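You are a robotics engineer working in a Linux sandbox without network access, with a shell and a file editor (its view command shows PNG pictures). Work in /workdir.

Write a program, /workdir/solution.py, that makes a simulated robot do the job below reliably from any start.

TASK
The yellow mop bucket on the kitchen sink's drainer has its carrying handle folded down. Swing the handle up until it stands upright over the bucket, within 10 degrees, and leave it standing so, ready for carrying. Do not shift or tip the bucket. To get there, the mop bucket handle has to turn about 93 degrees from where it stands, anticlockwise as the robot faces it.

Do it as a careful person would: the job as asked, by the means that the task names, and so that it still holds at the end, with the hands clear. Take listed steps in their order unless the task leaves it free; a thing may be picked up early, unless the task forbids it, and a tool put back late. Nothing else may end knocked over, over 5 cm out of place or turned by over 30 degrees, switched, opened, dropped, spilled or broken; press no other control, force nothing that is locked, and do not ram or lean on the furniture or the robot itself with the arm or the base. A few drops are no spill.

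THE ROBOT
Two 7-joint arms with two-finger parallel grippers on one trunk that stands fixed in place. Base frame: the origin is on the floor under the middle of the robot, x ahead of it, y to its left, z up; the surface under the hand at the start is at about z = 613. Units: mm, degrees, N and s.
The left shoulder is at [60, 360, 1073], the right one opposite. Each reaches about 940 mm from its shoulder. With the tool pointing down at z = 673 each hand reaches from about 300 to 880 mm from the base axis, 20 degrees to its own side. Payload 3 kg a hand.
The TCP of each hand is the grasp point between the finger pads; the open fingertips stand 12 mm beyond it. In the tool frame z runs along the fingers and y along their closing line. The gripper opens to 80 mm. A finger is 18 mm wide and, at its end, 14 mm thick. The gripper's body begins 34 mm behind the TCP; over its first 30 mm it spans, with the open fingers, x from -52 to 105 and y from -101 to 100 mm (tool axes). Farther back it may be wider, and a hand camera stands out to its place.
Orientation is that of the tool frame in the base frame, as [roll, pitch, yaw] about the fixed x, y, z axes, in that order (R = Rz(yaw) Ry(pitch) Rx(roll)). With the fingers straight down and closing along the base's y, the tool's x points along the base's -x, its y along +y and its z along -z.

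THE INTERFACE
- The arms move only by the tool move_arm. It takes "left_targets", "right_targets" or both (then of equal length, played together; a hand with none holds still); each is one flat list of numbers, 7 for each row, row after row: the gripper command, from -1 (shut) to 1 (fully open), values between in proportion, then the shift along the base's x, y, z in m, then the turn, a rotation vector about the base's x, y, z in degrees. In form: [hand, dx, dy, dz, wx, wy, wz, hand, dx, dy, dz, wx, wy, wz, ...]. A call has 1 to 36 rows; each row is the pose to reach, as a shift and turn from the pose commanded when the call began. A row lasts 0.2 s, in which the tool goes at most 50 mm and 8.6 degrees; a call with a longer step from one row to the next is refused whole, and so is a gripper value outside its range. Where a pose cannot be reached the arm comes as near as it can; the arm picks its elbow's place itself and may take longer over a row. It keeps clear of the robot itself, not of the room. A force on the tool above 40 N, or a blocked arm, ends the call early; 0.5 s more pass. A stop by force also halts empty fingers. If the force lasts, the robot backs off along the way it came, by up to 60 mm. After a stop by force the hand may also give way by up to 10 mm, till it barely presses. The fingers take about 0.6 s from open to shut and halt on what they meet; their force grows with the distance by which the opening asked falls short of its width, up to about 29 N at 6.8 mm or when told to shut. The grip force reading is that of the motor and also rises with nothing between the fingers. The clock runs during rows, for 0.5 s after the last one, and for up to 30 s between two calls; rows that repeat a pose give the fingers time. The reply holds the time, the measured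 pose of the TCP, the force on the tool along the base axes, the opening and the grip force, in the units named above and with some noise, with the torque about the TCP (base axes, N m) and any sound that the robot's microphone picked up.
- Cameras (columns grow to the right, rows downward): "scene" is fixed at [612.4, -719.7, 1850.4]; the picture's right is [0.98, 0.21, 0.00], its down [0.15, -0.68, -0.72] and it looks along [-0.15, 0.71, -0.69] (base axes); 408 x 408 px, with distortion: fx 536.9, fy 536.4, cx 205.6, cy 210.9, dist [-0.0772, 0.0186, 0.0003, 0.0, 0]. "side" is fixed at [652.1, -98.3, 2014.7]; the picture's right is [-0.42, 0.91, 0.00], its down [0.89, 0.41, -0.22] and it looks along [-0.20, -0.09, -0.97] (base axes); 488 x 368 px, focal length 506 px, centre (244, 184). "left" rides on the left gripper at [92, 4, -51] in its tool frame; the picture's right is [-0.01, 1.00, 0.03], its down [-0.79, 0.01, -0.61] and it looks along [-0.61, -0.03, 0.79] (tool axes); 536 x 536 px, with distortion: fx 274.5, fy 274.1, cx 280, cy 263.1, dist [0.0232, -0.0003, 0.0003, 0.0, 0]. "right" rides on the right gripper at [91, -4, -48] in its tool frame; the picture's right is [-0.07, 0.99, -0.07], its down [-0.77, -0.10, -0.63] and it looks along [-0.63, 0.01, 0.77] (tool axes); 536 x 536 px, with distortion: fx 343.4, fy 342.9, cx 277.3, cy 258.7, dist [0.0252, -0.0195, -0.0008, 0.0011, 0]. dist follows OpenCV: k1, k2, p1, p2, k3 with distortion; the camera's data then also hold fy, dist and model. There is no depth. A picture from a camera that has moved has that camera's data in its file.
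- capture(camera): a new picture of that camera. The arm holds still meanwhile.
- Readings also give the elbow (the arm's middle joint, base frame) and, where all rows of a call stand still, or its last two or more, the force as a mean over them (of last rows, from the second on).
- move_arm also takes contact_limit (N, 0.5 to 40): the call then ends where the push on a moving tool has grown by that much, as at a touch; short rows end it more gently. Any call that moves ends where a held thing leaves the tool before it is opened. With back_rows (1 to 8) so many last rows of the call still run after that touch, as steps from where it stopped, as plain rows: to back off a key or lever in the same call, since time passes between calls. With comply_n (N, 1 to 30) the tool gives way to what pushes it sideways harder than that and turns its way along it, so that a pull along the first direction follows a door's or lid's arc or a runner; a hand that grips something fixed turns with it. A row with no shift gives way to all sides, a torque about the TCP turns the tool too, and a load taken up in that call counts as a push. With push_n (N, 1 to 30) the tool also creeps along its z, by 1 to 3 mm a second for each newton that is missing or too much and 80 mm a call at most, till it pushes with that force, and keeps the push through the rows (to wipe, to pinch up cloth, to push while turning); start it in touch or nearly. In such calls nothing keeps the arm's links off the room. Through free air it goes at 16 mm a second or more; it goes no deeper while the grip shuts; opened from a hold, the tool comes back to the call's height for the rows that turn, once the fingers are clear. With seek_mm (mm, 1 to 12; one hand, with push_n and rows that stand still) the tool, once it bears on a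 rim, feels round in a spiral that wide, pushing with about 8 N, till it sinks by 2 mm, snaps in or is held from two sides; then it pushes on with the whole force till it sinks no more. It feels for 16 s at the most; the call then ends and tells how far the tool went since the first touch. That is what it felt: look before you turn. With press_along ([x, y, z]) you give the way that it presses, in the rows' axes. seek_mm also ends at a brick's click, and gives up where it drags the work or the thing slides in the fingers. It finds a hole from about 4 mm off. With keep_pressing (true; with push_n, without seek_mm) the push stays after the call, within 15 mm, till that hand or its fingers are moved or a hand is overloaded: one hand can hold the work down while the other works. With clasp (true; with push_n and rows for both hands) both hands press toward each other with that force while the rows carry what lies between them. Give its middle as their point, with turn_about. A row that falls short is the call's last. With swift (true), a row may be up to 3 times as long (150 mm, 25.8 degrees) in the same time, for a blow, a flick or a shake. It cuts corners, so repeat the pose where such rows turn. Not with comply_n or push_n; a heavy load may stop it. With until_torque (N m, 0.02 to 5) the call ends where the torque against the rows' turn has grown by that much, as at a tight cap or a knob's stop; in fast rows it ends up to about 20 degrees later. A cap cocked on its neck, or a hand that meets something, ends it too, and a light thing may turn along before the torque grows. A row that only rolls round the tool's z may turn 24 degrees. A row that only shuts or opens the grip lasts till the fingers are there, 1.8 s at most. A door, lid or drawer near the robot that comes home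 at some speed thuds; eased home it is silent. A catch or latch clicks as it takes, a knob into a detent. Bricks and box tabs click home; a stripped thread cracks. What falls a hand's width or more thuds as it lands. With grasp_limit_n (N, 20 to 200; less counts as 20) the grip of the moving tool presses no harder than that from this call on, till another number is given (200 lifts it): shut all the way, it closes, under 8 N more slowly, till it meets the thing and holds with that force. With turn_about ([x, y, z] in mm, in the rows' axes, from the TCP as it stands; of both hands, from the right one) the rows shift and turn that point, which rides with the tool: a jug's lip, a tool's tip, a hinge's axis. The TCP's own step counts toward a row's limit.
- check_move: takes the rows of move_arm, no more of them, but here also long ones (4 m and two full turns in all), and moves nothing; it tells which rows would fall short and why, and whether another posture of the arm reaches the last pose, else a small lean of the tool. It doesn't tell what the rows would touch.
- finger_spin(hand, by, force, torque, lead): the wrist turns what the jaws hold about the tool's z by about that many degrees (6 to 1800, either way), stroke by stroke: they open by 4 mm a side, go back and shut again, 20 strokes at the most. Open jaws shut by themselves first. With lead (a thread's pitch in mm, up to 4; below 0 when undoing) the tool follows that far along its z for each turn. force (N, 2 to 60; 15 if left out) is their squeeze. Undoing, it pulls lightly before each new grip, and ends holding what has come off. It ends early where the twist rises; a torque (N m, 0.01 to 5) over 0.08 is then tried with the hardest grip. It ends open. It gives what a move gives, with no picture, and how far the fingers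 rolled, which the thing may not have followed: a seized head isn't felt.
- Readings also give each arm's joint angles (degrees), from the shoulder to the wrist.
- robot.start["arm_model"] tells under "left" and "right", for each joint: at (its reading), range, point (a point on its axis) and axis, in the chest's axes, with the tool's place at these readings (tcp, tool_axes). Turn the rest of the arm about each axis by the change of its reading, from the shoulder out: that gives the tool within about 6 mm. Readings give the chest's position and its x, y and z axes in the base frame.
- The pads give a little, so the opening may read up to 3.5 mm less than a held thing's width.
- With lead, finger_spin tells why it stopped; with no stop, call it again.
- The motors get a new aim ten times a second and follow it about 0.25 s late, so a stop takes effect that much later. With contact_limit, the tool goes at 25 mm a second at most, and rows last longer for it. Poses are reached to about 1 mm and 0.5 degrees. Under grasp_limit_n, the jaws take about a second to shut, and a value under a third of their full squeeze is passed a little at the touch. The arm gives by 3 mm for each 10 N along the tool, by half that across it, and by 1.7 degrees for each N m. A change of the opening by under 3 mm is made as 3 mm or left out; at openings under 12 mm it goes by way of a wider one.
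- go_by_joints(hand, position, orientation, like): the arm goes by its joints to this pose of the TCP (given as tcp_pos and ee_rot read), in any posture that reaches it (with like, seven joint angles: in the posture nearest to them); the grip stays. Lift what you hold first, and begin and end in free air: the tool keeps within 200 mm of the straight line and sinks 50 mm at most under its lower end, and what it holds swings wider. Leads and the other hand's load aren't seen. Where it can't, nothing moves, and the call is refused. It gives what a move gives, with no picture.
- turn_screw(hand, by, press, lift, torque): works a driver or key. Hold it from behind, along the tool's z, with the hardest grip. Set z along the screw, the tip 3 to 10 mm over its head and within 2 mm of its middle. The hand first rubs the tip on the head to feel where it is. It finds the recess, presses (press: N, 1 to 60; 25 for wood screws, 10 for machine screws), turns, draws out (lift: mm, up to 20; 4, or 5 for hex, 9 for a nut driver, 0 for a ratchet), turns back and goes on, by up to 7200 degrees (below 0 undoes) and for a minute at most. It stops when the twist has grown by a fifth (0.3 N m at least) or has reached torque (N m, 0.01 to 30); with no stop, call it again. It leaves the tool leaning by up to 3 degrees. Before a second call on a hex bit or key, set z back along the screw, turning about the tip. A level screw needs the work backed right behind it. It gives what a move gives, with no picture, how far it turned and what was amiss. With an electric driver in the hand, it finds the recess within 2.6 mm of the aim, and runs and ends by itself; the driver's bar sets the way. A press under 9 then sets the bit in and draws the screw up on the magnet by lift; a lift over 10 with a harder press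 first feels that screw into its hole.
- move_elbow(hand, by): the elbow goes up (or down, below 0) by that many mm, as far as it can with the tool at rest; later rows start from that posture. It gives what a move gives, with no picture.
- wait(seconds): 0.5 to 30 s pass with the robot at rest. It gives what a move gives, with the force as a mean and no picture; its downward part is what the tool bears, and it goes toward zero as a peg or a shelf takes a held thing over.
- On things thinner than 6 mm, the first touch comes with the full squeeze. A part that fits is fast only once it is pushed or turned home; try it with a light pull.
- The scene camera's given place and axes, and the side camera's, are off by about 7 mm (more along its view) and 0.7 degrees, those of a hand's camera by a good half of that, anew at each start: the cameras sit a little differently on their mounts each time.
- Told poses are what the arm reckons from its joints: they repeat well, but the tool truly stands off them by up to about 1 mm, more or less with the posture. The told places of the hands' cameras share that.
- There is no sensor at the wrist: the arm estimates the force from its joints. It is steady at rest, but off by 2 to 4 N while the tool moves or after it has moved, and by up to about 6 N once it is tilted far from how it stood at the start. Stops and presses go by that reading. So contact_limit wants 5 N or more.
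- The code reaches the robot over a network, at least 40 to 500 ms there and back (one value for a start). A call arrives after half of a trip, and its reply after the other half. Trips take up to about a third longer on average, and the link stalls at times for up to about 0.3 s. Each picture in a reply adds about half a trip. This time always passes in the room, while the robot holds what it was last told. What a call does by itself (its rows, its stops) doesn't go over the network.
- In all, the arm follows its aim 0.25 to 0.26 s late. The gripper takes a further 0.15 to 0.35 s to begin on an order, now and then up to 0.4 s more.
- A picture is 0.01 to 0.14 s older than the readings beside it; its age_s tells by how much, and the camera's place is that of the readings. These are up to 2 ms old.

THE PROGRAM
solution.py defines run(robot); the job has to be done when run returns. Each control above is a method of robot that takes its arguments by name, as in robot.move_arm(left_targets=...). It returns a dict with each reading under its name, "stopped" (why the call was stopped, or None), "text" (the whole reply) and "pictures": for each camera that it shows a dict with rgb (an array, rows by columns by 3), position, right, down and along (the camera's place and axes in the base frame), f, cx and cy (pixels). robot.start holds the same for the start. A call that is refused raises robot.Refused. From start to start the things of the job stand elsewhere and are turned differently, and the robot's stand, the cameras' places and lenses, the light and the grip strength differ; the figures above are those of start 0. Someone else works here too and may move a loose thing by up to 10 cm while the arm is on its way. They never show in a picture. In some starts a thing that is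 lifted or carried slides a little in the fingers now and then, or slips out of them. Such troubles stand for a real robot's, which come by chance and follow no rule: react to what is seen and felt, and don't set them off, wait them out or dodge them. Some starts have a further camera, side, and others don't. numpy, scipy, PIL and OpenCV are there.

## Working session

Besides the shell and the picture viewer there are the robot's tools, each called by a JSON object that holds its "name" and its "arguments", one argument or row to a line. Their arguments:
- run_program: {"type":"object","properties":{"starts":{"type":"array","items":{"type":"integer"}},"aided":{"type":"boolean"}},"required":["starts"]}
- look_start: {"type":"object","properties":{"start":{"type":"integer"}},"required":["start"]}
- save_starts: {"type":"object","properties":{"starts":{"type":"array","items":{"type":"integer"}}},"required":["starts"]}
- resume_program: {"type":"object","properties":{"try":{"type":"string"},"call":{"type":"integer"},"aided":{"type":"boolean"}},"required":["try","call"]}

Start 0 reads:
time: 0.0
left_tcp_pos: [335.2, -3.5, 1419.3]
left_ee_rot: [180.0, 0.0, 179.8]
left_ft_force: [0.0, 0.0, 0.0]
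left_moment: [0.0, 0.0, 0.0]
left_grip_width: 80.1
left_gripper_force: 0.2
left_joint angles: [45.8, -5.9, 6.3, 72.0, 0.7, 113.9, 52.2]
left_elbow: [87.9, 317.9, 1396.1]
right_tcp_pos: [399.8, -439.0, 1410.5]
right_ee_rot: [180.0, 0.0, 179.9]
right_ft_force: [0.0, 0.0, 0.0]
right_moment: [0.0, 0.0, 0.0]
right_grip_width: 80.1
right_gripper_force: 0.1
right_joint angles: [-2.3, -25.8, -6.6, 92.9, -3.1, 112.7, -9.4]
right_elbow: [-3.9, -366.9, 1393.0]
chest position: [-0.2, -0.1, 1072.9]
chest axes: [[1.0, -0.0003, 0.0], [0.0003, 1.0, 0.0], [0.0, 0.0, 1.0]]
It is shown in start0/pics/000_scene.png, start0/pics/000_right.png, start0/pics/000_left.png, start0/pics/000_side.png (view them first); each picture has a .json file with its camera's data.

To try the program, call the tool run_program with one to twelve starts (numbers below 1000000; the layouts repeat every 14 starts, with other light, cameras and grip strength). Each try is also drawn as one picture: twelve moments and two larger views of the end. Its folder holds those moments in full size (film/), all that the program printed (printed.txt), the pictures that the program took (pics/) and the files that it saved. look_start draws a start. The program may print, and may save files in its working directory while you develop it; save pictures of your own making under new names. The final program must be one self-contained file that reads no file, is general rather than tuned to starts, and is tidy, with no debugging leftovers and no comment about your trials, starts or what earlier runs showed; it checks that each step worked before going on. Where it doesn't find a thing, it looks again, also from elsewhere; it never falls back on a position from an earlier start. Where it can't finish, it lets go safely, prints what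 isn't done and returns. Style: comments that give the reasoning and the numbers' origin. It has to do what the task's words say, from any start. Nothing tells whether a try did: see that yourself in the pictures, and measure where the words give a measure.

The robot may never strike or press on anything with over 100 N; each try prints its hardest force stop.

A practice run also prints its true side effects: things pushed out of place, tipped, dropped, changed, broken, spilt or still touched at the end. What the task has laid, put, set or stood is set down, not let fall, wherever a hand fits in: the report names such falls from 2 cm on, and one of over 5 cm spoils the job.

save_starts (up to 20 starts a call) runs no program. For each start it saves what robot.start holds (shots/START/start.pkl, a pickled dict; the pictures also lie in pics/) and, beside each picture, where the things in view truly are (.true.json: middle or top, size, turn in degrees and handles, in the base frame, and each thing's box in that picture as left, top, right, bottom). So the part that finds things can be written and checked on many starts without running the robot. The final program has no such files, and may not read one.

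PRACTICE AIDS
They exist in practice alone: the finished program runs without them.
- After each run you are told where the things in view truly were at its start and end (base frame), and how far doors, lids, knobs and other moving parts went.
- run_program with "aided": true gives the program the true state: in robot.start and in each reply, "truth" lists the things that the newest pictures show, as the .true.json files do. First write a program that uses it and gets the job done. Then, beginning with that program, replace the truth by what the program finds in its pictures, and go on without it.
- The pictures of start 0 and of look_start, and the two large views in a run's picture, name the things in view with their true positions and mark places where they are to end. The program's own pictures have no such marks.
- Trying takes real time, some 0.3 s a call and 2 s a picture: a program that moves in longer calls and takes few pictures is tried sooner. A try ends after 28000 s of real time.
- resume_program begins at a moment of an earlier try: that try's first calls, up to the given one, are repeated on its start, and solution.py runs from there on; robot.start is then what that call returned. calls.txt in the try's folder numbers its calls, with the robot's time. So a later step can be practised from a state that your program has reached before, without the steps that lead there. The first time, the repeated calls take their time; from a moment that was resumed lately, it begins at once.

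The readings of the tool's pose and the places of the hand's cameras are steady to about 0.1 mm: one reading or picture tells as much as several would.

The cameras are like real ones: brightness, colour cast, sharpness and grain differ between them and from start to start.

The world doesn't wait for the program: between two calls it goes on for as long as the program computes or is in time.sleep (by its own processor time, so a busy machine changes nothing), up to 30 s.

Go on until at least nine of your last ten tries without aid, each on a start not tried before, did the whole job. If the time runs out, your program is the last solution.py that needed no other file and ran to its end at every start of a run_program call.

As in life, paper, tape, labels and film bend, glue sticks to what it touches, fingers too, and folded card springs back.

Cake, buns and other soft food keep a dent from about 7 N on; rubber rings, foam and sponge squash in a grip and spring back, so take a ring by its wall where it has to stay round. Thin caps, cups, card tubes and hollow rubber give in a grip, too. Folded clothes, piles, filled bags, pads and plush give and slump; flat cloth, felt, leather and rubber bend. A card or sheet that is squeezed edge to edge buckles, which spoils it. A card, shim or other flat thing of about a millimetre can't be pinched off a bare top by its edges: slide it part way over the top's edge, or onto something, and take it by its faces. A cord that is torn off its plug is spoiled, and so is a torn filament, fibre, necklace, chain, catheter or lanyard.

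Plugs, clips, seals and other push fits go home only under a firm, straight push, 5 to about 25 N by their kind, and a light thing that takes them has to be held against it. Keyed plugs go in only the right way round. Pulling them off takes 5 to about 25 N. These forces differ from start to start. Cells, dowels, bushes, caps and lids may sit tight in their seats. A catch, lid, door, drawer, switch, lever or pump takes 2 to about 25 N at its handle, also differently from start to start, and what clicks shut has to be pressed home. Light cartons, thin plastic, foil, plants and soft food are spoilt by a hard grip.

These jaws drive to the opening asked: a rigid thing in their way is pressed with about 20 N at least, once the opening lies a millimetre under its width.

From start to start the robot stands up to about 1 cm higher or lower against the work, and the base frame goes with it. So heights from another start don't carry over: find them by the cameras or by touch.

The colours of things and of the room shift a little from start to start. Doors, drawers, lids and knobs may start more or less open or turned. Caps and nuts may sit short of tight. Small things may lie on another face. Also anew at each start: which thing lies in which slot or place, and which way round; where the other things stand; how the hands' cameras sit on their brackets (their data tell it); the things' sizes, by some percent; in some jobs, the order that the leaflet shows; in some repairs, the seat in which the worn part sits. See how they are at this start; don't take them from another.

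```bash
cd /workdir && ls -laR . | head -60 && for f in start0/pics/*.json; do echo $f; cat $f; echo; done
```

```text
.:
total 16
drwxr-xr-x  4 agent agent 4096 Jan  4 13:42 .
drwxr-xr-x 22 root  root  4096 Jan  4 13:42 ..
drwxr-xr-x  2 agent agent 4096 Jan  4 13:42 pics
drwxr-xr-x  3 agent agent 4096 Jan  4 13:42 start0

./pics:
total 8
drwxr-xr-x 2 agent agent 4096 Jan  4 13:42 .
drwxr-xr-x 4 agent agent 4096 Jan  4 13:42 ..

./start0:
total 12
drwxr-xr-x 3 agent agent 4096 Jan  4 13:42 .
drwxr-xr-x 4 agent agent 4096 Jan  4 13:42 ..
drwxr-xr-x 2 agent agent 4096 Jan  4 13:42 pics

./start0/pics:
total 1160
drwxr-xr-x 2 agent agent   4096 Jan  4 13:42 .
drwxr-xr-x 3 agent agent   4096 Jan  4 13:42 ..
-rw-r--r-- 1 agent agent    270 Jan  1  1970 000_left.json
-rw-r--r-- 1 agent agent 329426 Jan  1  1970 000_left.png
-rw-r--r-- 1 agent agent    276 Jan  1  1970 000_right.json
-rw-r--r-- 1 agent agent 321442 Jan  1  1970 000_right.png
-rw-r--r-- 1 agent agent    269 Jan  1  1970 000_scene.json
-rw-r--r-- 1 agent agent 246648 Jan  1  1970 000_scene.png
-rw-r--r-- 1 agent agent    196 Jan  1  1970 000_side.json
-rw-r--r-- 1 agent agent 255466 Jan  1  1970 000_side.png
start0/pics/000_left.json
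{"position": [242.4, 1.1, 1469.6], "right": [0.0132, 0.9994, -0.0316], "down": [0.7949, 0.0087, 0.6066], "along": [0.6065, -0.0331, -0.7943], "f": 274.5, "cx": 280.0, "cy": 263.1, "fy": 274.1, "dist": [0.0232, -0.0003, 0.0003, 0.0, 0], "model": "radial", "age_s": 0.045}
start0/pics/000_right.json
{"position": [308.5, -442.7, 1458.5], "right": [0.0733, 0.9946, 0.0722], "down": [0.7721, -0.1025, 0.6272], "along": [0.6313, 0.0098, -0.7755], "f": 343.4, "cx": 277.3, "cy": 258.7, "fy": 342.9, "dist": [0.0252, -0.0195, -0.0008, 0.0011, 0], "model": "radial", "age_s": 0.044}
start0/pics/000_scene.json
{"position": [612.4, -719.7, 1850.4], "right": [0.9773, 0.212, 0.0], "down": [0.1467, -0.6761, -0.722], "along": [-0.1531, 0.7056, -0.6919], "f": 536.9, "cx": 205.6, "cy": 210.9, "fy": 536.4, "dist": [-0.0772, 0.0186, 0.0003, 0.0, 0], "model": "radial", "age_s": 0.032}
start0/pics/000_side.json
{"position": [652.1, -98.3, 2014.7], "right": [-0.4179, 0.9085, 0.0], "down": [0.8854, 0.4073, -0.2241], "along": [-0.2036, -0.0936, -0.9746], "f": 505.5, "cx": 244.0, "cy": 184.0, "age_s": 0.026}
```

View /workdir/start0/pics/000_scene.png

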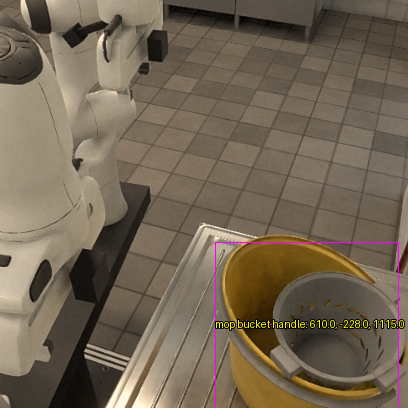

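View /workdir/start0/pics/000_right.png

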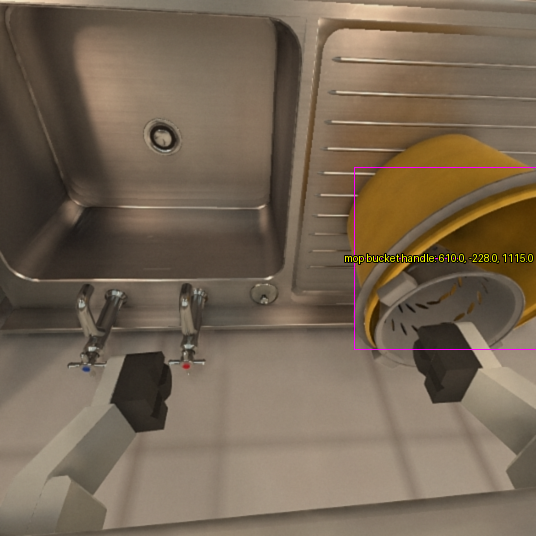

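View /workdir/start0/pics/000_left.png

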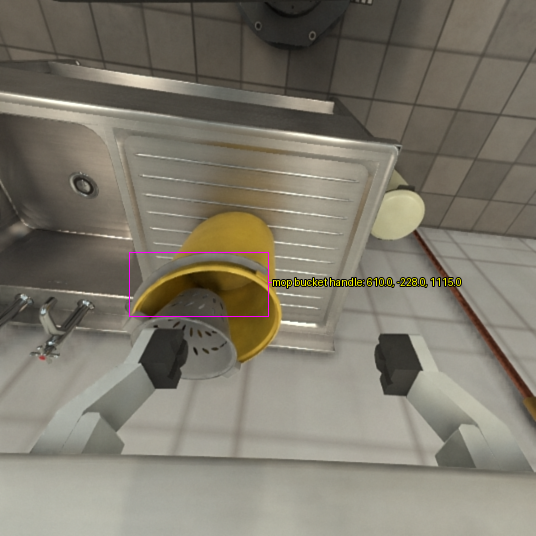

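View /workdir/start0/pics/000_side.png

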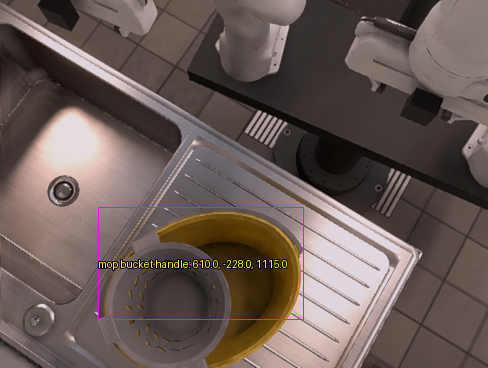

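{"name": "save_starts", "arguments": {
  "starts": [0,1,2,3,4,5,6,7,8,9,10,11,12,13,14,15,16,17,18,19]
}}

```text
shots/0: start.pkl, pics/000_scene.true.json, pics/000_right.true.json, pics/000_left.true.json, pics/000_side.true.json
shots/1: start.pkl, pics/000_scene.true.json, pics/000_right.true.json, pics/000_left.true.json, pics/000_side.true.json
shots/2: start.pkl, pics/000_scene.true.json, pics/000_right.true.json, pics/000_left.true.json, pics/000_side.true.json
shots/3: start.pkl, pics/000_scene.true.json, pics/000_right.true.json, pics/000_left.true.json, pics/000_side.true.json
shots/4: start.pkl, pics/000_scene.true.json, pics/000_right.true.json, pics/000_left.true.json, pics/000_side.true.json
shots/5: start.pkl, pics/000_scene.true.json, pics/000_right.true.json, pics/000_left.true.json, pics/000_side.true.json
shots/6: start.pkl, pics/000_scene.true.json, pics/000_right.true.json, pics/000_left.true.json, pics/000_side.true.json
shots/7: start.pkl, pics/000_scene.true.json, pics/000_right.true.json, pics/000_left.true.json, pics/000_side.true.json
shots/8: start.pkl, pics/000_scene.true.json, pics/000_right.true.json, pics/000_left.true.json, pics/000_side.true.json
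shots/9: start.pkl, pics/000_scene.true.json, pics/000_right.true.json, pics/000_left.true.json, pics/000_side.true.json
shots/10: start.pkl, pics/000_scene.true.json, pics/000_right.true.json, pics/000_left.true.json, pics/000_side.true.json
shots/11: start.pkl, pics/000_scene.true.json, pics/000_right.true.json, pics/000_left.true.json, pics/000_side.true.json
shots/12: start.pkl, pics/000_scene.true.json, pics/000_right.true.json, pics/000_left.true.json, pics/000_side.true.json
shots/13: start.pkl, pics/000_scene.true.json, pics/000_right.true.json, pics/000_left.true.json, pics/000_side.true.json
shots/14: start.pkl, pics/000_scene.true.json, pics/000_right.true.json, pics/000_left.true.json, pics/000_side.true.json
shots/15: start.pkl, pics/000_scene.true.json, pics/000_right.true.json, pics/000_left.true.json, pics/000_side.true.json
shots/16: start.pkl, pics/000_scene.true.json, pics/000_right.true.json, pics/000_left.true.json, pics/000_side.true.json
shots/17: start.pkl, pics/000_scene.true.json, pics/000_right.true.json, pics/000_left.true.json, pics/000_side.true.json
shots/18: start.pkl, pics/000_scene.true.json, pics/000_right.true.json, pics/000_left.true.json, pics/000_side.true.json
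shots/19: start.pkl, pics/000_scene.true.json, pics/000_right.true.json, pics/000_left.true.json, pics/000_side.true.json
```

```bash
cd /workdir && ls shots/0 shots/0/pics; for f in shots/0/pics/*.true.json; do echo $f; cat $f; echo; done; python3 -c "
import pickle
d=pickle.load(open('shots/0/start.pkl','rb'))
for k,v in d.items():
    if k=='pictures':
        for c,p in v.items(): print(c,{a:(b if a!='rgb' else b.shape) for a,b in p.items()})
    else: print(k,v)
"; nproc; free -g; python3 -c "import cv2,scipy,numpy;print(cv2.__version__,scipy.__version__,numpy.__version__)"; pip list 2>/dev/null
```

```text
shots/0:
pics
start.pkl

shots/0/pics:
000_left.json
000_left.png
000_left.true.json
000_right.json
000_right.png
000_right.true.json
000_scene.json
000_scene.png
000_scene.true.json
000_side.json
000_side.png
000_side.true.json
shots/0/pics/000_left.true.json
{"time_s": 0.0, "things": [{"name": "mop bucket handle", "centre": [610.0, -228.0, 1115.0], "handles": [[579.0, -262.0, 1113.0]], "moves": "turns", "axis": [0.74, -0.68, 0.0], "pivot": [668.0, -164.0, 1120.0], "now": 93.0, "shut_open": [93.0, -93.0], "box": [129, 252, 268, 316]}]}
shots/0/pics/000_right.true.json
{"time_s": 0.0, "things": [{"name": "mop bucket handle", "centre": [610.0, -228.0, 1115.0], "handles": [[579.0, -262.0, 1113.0]], "moves": "turns", "axis": [0.74, -0.68, 0.0], "pivot": [668.0, -164.0, 1120.0], "now": 93.0, "shut_open": [93.0, -93.0], "box": [354, 167, 563, 349]}]}
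shots/0/pics/000_scene.true.json
{"time_s": 0.0, "things": [{"name": "mop bucket handle", "centre": [610.0, -228.0, 1115.0], "handles": [[579.0, -262.0, 1113.0]], "moves": "turns", "axis": [0.74, -0.68, 0.0], "pivot": [668.0, -164.0, 1120.0], "now": 93.0, "shut_open": [93.0, -93.0], "box": [215, 242, 398, 412]}]}
shots/0/pics/000_side.true.json
{"time_s": 0.0, "things": [{"name": "mop bucket handle", "centre": [610.0, -228.0, 1115.0], "handles": [[579.0, -262.0, 1113.0]], "moves": "turns", "axis": [0.74, -0.68, 0.0], "pivot": [668.0, -164.0, 1120.0], "now": 93.0, "shut_open": [93.0, -93.0], "box": [98, 207, 303, 319]}]}
stopped None
text time: 0.0
left_tcp_pos: [335.2, -3.5, 1419.3]
left_ee_rot: [180.0, 0.0, 179.8]
left_ft_force: [0.0, 0.0, 0.0]
left_moment: [0.0, 0.0, 0.0]
left_grip_width: 80.1
left_gripper_force: 0.2
left_joint angles: [45.8, -5.9, 6.3, 72.0, 0.7, 113.9, 52.2]
left_elbow: [87.9, 317.9, 1396.1]
right_tcp_pos: [399.8, -439.0, 1410.5]
right_ee_rot: [180.0, 0.0, 179.9]
right_ft_force: [0.0, 0.0, 0.0]
right_moment: [0.0, 0.0, 0.0]
right_grip_width: 80.1
right_gripper_force: 0.1
right_joint angles: [-2.3, -25.8, -6.6, 92.9, -3.1, 112.7, -9.4]
right_elbow: [-3.9, -366.9, 1393.0]
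chest position: [-0.2, -0.1, 1072.9]
chest axes: [[1.0, -0.0003, 0.0], [0.0003, 1.0, 0.0], [0.0, 0.0, 1.0]]
time 0.0
left_tcp_pos [335.2, -3.5, 1419.3]
left_ee_rot [180.0, 0.0, 179.8]
left_ft_force [0.0, 0.0, 0.0]
left_moment [0.0, 0.0, 0.0]
left_grip_width 80.1
left_gripper_force 0.2
left_joint angles [45.8, -5.9, 6.3, 72.0, 0.7, 113.9, 52.2]
left_elbow [87.9, 317.9, 1396.1]
right_tcp_pos [399.8, -439.0, 1410.5]
right_ee_rot [180.0, 0.0, 179.9]
right_ft_force [0.0, 0.0, 0.0]
right_moment [0.0, 0.0, 0.0]
right_grip_width 80.1
right_gripper_force 0.1
right_joint angles [-2.3, -25.8, -6.6, 92.9, -3.1, 112.7, -9.4]
right_elbow [-3.9, -366.9, 1393.0]
chest position [-0.2, -0.1, 1072.9]
chest axes [[1.0, -0.0003, 0.0], [0.0003, 1.0, 0.0], [0.0, 0.0, 1.0]]
scene {'position': array([ 612.4, -719.7, 1850.4]), 'right': array([0.9773, 0.212 , 0.    ]), 'down': array([ 0.1467, -0.6761, -0.722 ]), 'along': array([-0.1531,  0.7056, -0.6919]), 'f': 536.9, 'cx': 205.6, 'cy': 210.9, 'fy': 536.4, 'dist': array([-0.0772,  0.0186,  0.0003,  0.    ,  0.    ]), 'model': 'radial', 'age_s': 0.032, 'rgb': (408, 408, 3)}
right {'position': array([ 308.5, -442.7, 1458.5]), 'right': array([0.0733, 0.9946, 0.0722]), 'down': array([ 0.7721, -0.1025,  0.6272]), 'along': array([ 0.6313,  0.0098, -0.7755]), 'f': 343.4, 'cx': 277.3, 'cy': 258.7, 'fy': 342.9, 'dist': array([ 0.0252, -0.0195, -0.0008,  0.0011,  0.    ]), 'model': 'radial', 'age_s': 0.044, 'rgb': (536, 536, 3)}
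left {'position': array([2.4240e+02, 1.1000e+00, 1.4696e+03]), 'right': array([ 0.0132,  0.9994, -0.0316]), 'down': array([0.7949, 0.0087, 0.6066]), 'along': array([ 0.6065, -0.0331, -0.7943]), 'f': 274.5, 'cx': 280.0, 'cy': 263.1, 'fy': 274.1, 'dist': array([ 0.0232, -0.0003,  0.0003,  0.    ,  0.    ]), 'model': 'radial', 'age_s': 0.045, 'rgb': (536, 536, 3)}
side {'position': array([ 652.1,  -98.3, 2014.7]), 'right': array([-0.4179,  0.9085,  0.    ]), 'down': array([ 0.8854,  0.4073, -0.2241]), 'along': array([-0.2036, -0.0936, -0.9746]), 'f': 505.5, 'cx': 244.0, 'cy': 184.0, 'age_s': 0.026, 'rgb': (368, 488, 3)}
arm_model {'left': {'at': [45.78, -5.85, 6.28, 71.97, 0.71, 113.88, 52.15], 'range': [[-164.0, 164.0], [-99.0, 99.0], [-164.0, 164.0], [6.0, 174.0], [-164.0, 164.0], [-33.0, 179.0], [-209.0, 119.0]], 'point': [[60.0, 360.0, 0.0], [60.0, 360.0, 0.0], [37.5, 383.1, 314.4], [88.0, 318.3, 322.7], [281.5, 66.2, 553.4], [281.5, 66.2, 553.4], [335.3, -3.4, 446.3]], 'axis': [[0.0, 0.0, -1.0], [0.7166, 0.6975, 0.0], [0.0711, -0.0731, -0.9948], [0.7882, 0.6153, 0.0112], [-0.5593, 0.7237, -0.4042], [0.7913, 0.6114, -0.0001], [0.0004, -0.0004, 1.0]], 'slides': [False, False, False, False, False, False, False], 'tcp': [335.2, -3.4, 346.3], 'tool_axes': [[-1.0, 0.0027, 0.0004], [0.0027, 1.0, 0.0004], [-0.0004, 0.0004, -1.0]]}, 'right': {'at': [-2.31, -25.77, -6.58, 92.88, -3.12, 112.74, -9.36], 'range': [[-164.0, 164.0], [-99.0, 99.0], [-164.0, 164.0], [6.0, 174.0], [-164.0, 164.0], [-33.0, 179.0], [-209.0, 119.0]], 'point': [[60.0, -360.0, 0.0], [60.0, -360.0, 0.0], [-77.3, -354.5, 284.6], [-3.9, -366.9, 320.2], [313.4, -424.2, 544.5], [313.4, -424.2, 544.5], [400.1, -438.6, 437.4]], 'axis': [[0.0, 0.0, 1.0], [0.0403, 0.9992, 0.0], [-0.4345, 0.0175, 0.9005], [0.1432, 0.9884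, 0.0498], [0.9099, -0.1513, 0.3862], [0.1641, 0.9864, -0.0003], [-0.0004, -0.0002, -1.0]], 'slides': [False, False, False, False, False, False, False], 'tcp': [400.1, -438.7, 337.4], 'tool_axes': [[-1.0, 0.0016, 0.0004], [0.0016, 1.0, -0.0002], [-0.0004, -0.0002, -1.0]]}}
2
               total        used        free      shared  buff/cache   available
Mem:               3           0           3           0           0           3
Swap:              0           0           0
4.12.0 1.16.1 2.3.5
```

```bash
cd /workdir && python3 -c "
import pickle,json,numpy as np
from PIL import Image
for s in range(20):
    d=pickle.load(open(f'shots/{s}/start.pkl','rb'))
    print(s,d['left_tcp_pos'],d['right_tcp_pos'],d['left_ee_rot'],d['right_ee_rot'],d['chest position'],[(c,p['rgb'].shape[:2],p['f']) for c,p in d['pictures'].items()])
    seen=set()
    for c in d['pictures']:
        t=json.load(open(f'shots/{s}/pics/000_{c}.true.json'))
        for o in (t if isinstance(t,list) else t.get('things',[])):
            o=dict(o); o.pop('box',None)
            k=json.dumps(o)
            if k not in seen: seen.add(k); print('   ',k)
"
```

```text
0 [335.2, -3.5, 1419.3] [399.8, -439.0, 1410.5] [180.0, 0.0, 179.8] [180.0, 0.0, 179.9] [-0.2, -0.1, 1072.9] [('scene', (408, 408), 536.9), ('right', (536, 536), 343.4), ('left', (536, 536), 274.5), ('side', (368, 488), 505.5)]
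    {"name": "mop bucket handle", "centre": [610.0, -228.0, 1115.0], "handles": [[579.0, -262.0, 1113.0]], "moves": "turns", "axis": [0.74, -0.68, 0.0], "pivot": [668.0, -164.0, 1120.0], "now": 93.0, "shut_open": [93.0, -93.0]}
1 [402.9, 77.0, 1380.0] [383.1, -297.8, 1422.8] [-180.0, 0.0, -180.0] [-180.0, 0.0, -180.0] [0.1, -0.0, 1073.2] [('scene', (408, 408), 434.6), ('right', (536, 536), 292.8), ('left', (536, 536), 330.9), ('side', (368, 488), 505.5)]
    {"name": "mop bucket handle", "centre": [777.0, -158.0, 1124.0], "handles": [[784.0, -206.0, 1122.0]], "moves": "turns", "axis": [0.99, 0.15, 0.0], "pivot": [763.0, -68.0, 1129.0], "now": 93.0, "shut_open": [93.0, -93.0]}
2 [331.1, 55.0, 1420.6] [356.4, -328.6, 1437.1] [-180.0, 0.0, 180.0] [-180.0, 0.0, -180.0] [-0.1, 0.0, 1073.1] [('scene', (408, 408), 536.9), ('right', (536, 536), 338.8), ('left', (536, 536), 327.1), ('side', (368, 488), 505.5)]
    {"name": "mop bucket handle", "centre": [500.0, -152.0, 1136.0], "handles": [[451.0, -142.0, 1134.0]], "moves": "turns", "axis": [-0.19, -0.98, 0.0], "pivot": [590.0, -169.0, 1141.0], "now": 93.0, "shut_open": [93.0, -93.0]}
3 [330.0, -62.3, 1422.6] [240.0, -333.6, 1522.9] [180.0, 0.0, 180.0] [-180.0, 0.0, 180.0] [0.1, 0.1, 1073.0] [('scene', (408, 408), 526.3), ('right', (536, 536), 330.9), ('left', (536, 536), 315.6), ('side', (368, 488), 505.5)]
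    {"name": "mop bucket handle", "centre": [635.0, -363.0, 1154.0], "handles": [[634.0, -417.0, 1151.0]], "moves": "turns", "axis": [1.0, -0.01, 0.0], "pivot": [636.0, -264.0, 1159.0], "now": 93.0, "shut_open": [93.0, -93.0]}
4 [410.6, 4.7, 1366.4] [469.9, -452.7, 1394.9] [180.0, 0.0, 180.0] [-179.9, 0.0, -179.9] [-0.0, 0.1, 1073.0] [('scene', (408, 408), 536.9), ('right', (536, 536), 350.1), ('left', (536, 536), 297.0), ('side', (368, 488), 505.5)]
    {"name": "mop bucket handle", "centre": [519.0, -210.0, 1116.0], "handles": [[483.0, -242.0, 1114.0]], "moves": "turns", "axis": [0.67, -0.74, 0.0], "pivot": [584.0, -152.0, 1121.0], "now": 93.0, "shut_open": [93.0, -93.0]}
    {"name": "mop bucket", "centre": [584.0, -152.0, 1025.0], "size": [354.0, 258.0, 274.0], "yaw": -48.0, "tilt": 0, "foot_top_z": [889.0, 1162.0]}
5 [273.4, 195.0, 1495.7] [398.5, -99.9, 1410.4] [-180.0, 0.0, -180.0] [180.0, 0.0, 179.9] [-0.1, 0.0, 1072.9] [('scene', (408, 408), 536.9), ('right', (536, 536), 330.9), ('left', (536, 536), 321.4), ('side', (368, 488), 476.0)]
    {"name": "mop bucket handle", "centre": [721.0, 157.0, 1149.0], "handles": [[758.0, 193.0, 1147.0]], "moves": "turns", "axis": [-0.7, 0.71, 0.0], "pivot": [654.0, 91.0, 1154.0], "now": 93.0, "shut_open": [93.0, -93.0]}
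6 [440.1, 205.7, 1419.5] [288.2, -172.7, 1473.7] [-180.0, 0.0, -179.9] [180.0, 0.0, -180.0] [0.2, 0.0, 1073.0] [('scene', (408, 408), 536.9), ('right', (536, 536), 292.9), ('left', (536, 536), 317.2), ('side', (368, 488), 505.5)]
    {"name": "mop bucket handle", "centre": [695.0, -28.0, 1149.0], "handles": [[656.0, 10.0, 1146.0]], "moves": "turns", "axis": [-0.69, -0.72, 0.0], "pivot": [767.0, -97.0, 1154.0], "now": 93.0, "shut_open": [93.0, -93.0]}
7 [379.1, 158.2, 1428.5] [369.0, -179.4, 1440.0] [179.9, -0.1, 179.9] [180.0, 0.0, -179.9] [0.1, 0.0, 1073.0] [('scene', (408, 408), 536.9), ('right', (536, 536), 293.7), ('left', (536, 536), 306.9), ('side', (368, 488), 505.5)]
    {"name": "mop bucket handle", "centre": [705.0, 9.0, 1141.0], "handles": [[672.0, -29.0, 1139.0]], "moves": "turns", "axis": [0.76, -0.65, 0.0], "pivot": [765.0, 80.0, 1146.0], "now": 93.0, "shut_open": [93.0, -93.0]}
8 [309.7, 130.5, 1464.2] [304.2, -141.3, 1467.9] [180.0, 0.0, 180.0] [-179.9, 0.0, -180.0] [-0.1, -0.1, 1073.1] [('scene', (408, 408), 542.2), ('right', (536, 536), 341.1), ('left', (536, 536), 298.5), ('side', (368, 488), 505.5)]
    {"name": "mop bucket handle", "centre": [493.0, -51.0, 1128.0], "handles": [[446.0, -51.0, 1126.0]], "moves": "turns", "axis": [0.0, -1.0, 0.0], "pivot": [579.0, -51.0, 1133.0], "now": 93.0, "shut_open": [93.0, -93.0]}
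9 [456.3, 302.6, 1417.0] [397.3, -99.8, 1416.2] [180.0, 0.0, 180.0] [180.0, -0.2, -179.9] [0.1, 0.0, 1073.0] [('scene', (408, 408), 515.9), ('right', (536, 536), 346.2), ('left', (536, 536), 277.5), ('side', (368, 488), 505.5)]
    {"name": "mop bucket handle", "centre": [580.0, 74.0, 1150.0], "handles": [[537.0, 105.0, 1147.0]], "moves": "turns", "axis": [-0.59, -0.81, 0.0], "pivot": [659.0, 17.0, 1155.0], "now": 93.0, "shut_open": [93.0, -93.0]}
10 [430.1, 325.5, 1438.2] [333.4, -40.4, 1433.5] [-180.0, 0.0, 180.0] [-180.0, 0.0, 180.0] [-0.1, -0.2, 1073.0] [('scene', (408, 408), 442.4), ('right', (536, 536), 315.3), ('left', (536, 536), 312.8), ('side', (368, 488), 505.5)]
    {"name": "mop bucket handle", "centre": [658.0, 155.0, 1129.0], "handles": [[631.0, 198.0, 1126.0]], "moves": "turns", "axis": [-0.85, -0.52, 0.0], "pivot": [707.0, 75.0, 1134.0], "now": 93.0, "shut_open": [93.0, -93.0]}
11 [405.1, 65.1, 1371.3] [372.4, -390.1, 1449.0] [-180.0, 0.0, 180.0] [-180.0, 0.0, 180.0] [0.1, 0.0, 1073.0] [('scene', (408, 408), 526.3), ('right', (536, 536), 283.5), ('left', (536, 536), 313.9), ('side', (368, 488), 505.5)]
    {"name": "mop bucket handle", "centre": [675.0, -237.0, 1123.0], "handles": [[683.0, -283.0, 1120.0]], "moves": "turns", "axis": [0.98, 0.17, 0.0], "pivot": [660.0, -152.0, 1127.0], "now": 93.0, "shut_open": [93.0, -93.0]}
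12 [424.6, 235.3, 1425.3] [327.9, -74.3, 1441.9] [180.0, 0.1, 180.0] [180.0, 0.0, 180.0] [-0.1, 0.1, 1072.9] [('scene', (408, 408), 438.4), ('right', (536, 536), 296.7), ('left', (536, 536), 333.3), ('side', (368, 488), 505.5)]
    {"name": "mop bucket handle", "centre": [664.0, 131.0, 1113.0], "handles": [[686.0, 172.0, 1110.0]], "moves": "turns", "axis": [-0.88, 0.47, 0.0], "pivot": [624.0, 54.0, 1117.0], "now": 93.0, "shut_open": [93.0, -93.0]}
13 [333.1, 44.1, 1442.3] [311.3, -267.5, 1507.5] [-180.0, 0.0, 180.0] [-180.0, 0.0, -180.0] [0.0, -0.1, 1072.9] [('scene', (408, 408), 465.0), ('right', (536, 536), 294.2), ('left', (536, 536), 295.1), ('side', (368, 488), 505.5)]
    {"name": "mop bucket handle", "centre": [661.0, -147.0, 1145.0], "handles": [[707.0, -125.0, 1142.0]], "moves": "turns", "axis": [-0.42, 0.91, 0.0], "pivot": [577.0, -187.0, 1150.0], "now": 93.0, "shut_open": [93.0, -93.0]}
14 [334.2, 31.5, 1425.4] [365.8, -318.7, 1451.2] [-180.0, 0.0, -180.0] [-180.0, 0.0, -180.0] [0.0, 0.0, 1072.9] [('scene', (408, 408), 527.1), ('right', (536, 536), 323.2), ('left', (536, 536), 329.2), ('side', (368, 488), 505.5)]
    {"name": "mop bucket handle", "centre": [610.0, -228.0, 1115.0], "handles": [[579.0, -262.0, 1113.0]], "moves": "turns", "axis": [0.74, -0.68, 0.0], "pivot": [668.0, -164.0, 1120.0], "now": 93.0, "shut_open": [93.0, -93.0]}
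15 [400.3, 91.9, 1379.9] [270.3, -199.0, 1486.5] [180.0, 0.0, -180.0] [179.9, 0.1, -179.9] [-0.0, -0.1, 1073.1] [('scene', (408, 408), 429.9), ('right', (536, 536), 307.1), ('left', (536, 536), 334.3), ('side', (368, 488), 505.5)]
    {"name": "mop bucket handle", "centre": [777.0, -158.0, 1124.0], "handles": [[784.0, -207.0, 1122.0]], "moves": "turns", "axis": [0.99, 0.15, 0.0], "pivot": [763.0, -69.0, 1129.0], "now": 93.0, "shut_open": [93.0, -93.0]}
16 [335.7, 20.9, 1414.5] [458.6, -321.3, 1393.0] [180.0, 0.0, -179.9] [180.0, 0.0, 180.0] [0.1, -0.0, 1072.9] [('scene', (408, 408), 536.9), ('right', (536, 536), 294.4), ('left', (536, 536), 368.2), ('side', (368, 488), 505.5)]
    {"name": "mop bucket handle", "centre": [500.0, -151.0, 1136.0], "handles": [[451.0, -142.0, 1134.0]], "moves": "turns", "axis": [-0.19, -0.98, 0.0], "pivot": [590.0, -169.0, 1141.0], "now": 93.0, "shut_open": [93.0, -93.0]}
    {"name": "mop bucket", "centre": [590.0, -169.0, 1041.0], "size": [371.0, 270.0, 286.0], "yaw": -101.0, "tilt": 0, "foot_top_z": [898.0, 1185.0]}
17 [333.7, -38.7, 1447.3] [312.4, -370.8, 1481.6] [180.0, 0.0, 180.0] [-180.0, -0.1, -180.0] [0.1, 0.1, 1073.0] [('scene', (408, 408), 459.2), ('right', (536, 536), 341.6), ('left', (536, 536), 299.7), ('side', (368, 488), 505.5)]
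    {"name": "mop bucket handle", "centre": [635.0, -363.0, 1154.0], "handles": [[634.0, -417.0, 1151.0]], "moves": "turns", "axis": [1.0, -0.01, 0.0], "pivot": [636.0, -264.0, 1159.0], "now": 93.0, "shut_open": [93.0, -93.0]}
18 [333.9, 29.7, 1422.0] [513.8, -431.4, 1391.2] [-180.0, 0.0, 180.0] [-180.0, 0.0, -180.0] [0.1, -0.1, 1072.9] [('scene', (408, 408), 491.8), ('right', (536, 536), 342.0), ('left', (536, 536), 325.7), ('side', (368, 488), 505.5)]
    {"name": "mop bucket handle", "centre": [519.0, -210.0, 1116.0], "handles": [[483.0, -242.0, 1114.0]], "moves": "turns", "axis": [0.67, -0.75, 0.0], "pivot": [584.0, -152.0, 1121.0], "now": 93.0, "shut_open": [93.0, -93.0]}
19 [441.5, 370.8, 1435.1] [330.4, -60.8, 1410.6] [-180.0, 0.0, 179.9] [179.9, 0.0, 180.0] [-0.0, -0.0, 1072.9] [('scene', (408, 408), 412.5), ('right', (536, 536), 313.6), ('left', (536, 536), 330.1), ('side', (368, 488), 446.3)]
    {"name": "mop bucket handle", "centre": [721.0, 157.0, 1149.0], "handles": [[758.0, 193.0, 1147.0]], "moves": "turns", "axis": [-0.7, 0.71, 0.0], "pivot": [654.0, 91.0, 1154.0], "now": 93.0, "shut_open": [93.0, -93.0]}
```

```bash
cd /workdir && mkdir -p dev && cat > dev/sheet.py <<'E'
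import pickle,sys,numpy as np,cv2
def sheet(starts,out):
    rows=[]
    for s in starts:
        d=pickle.load(open(f'shots/{s}/start.pkl','rb'))
        ims=[]
        for c in ['scene','side','left','right']:
            im=np.zeros((480,480,3),np.uint8)
            if c in d['pictures']:
                r=d['pictures'][c]['rgb']; k=480/max(r.shape[:2])
                r=cv2.resize(r,None,fx=k,fy=k,interpolation=cv2.INTER_AREA if k<1 else cv2.INTER_CUBIC); im[:r.shape[0],:r.shape[1]]=r[:480,:480]
            cv2.putText(im,f'{s} {c}',(5,20),0,0.6,(0,255,0),2)
            ims.append(im)
        rows.append(np.hstack(ims))
    cv2.imwrite(out,np.vstack(rows)[:,:,::-1])
if __name__=='__main__':
    sheet([1,2,3],'pics/a.png');sheet([4,5,6],'pics/b.png');sheet([7,8,9],'pics/c.png');sheet([10,11,12,13],'pics/d.png')
E
python3 dev/sheet.py
```

```text
(no output)
```

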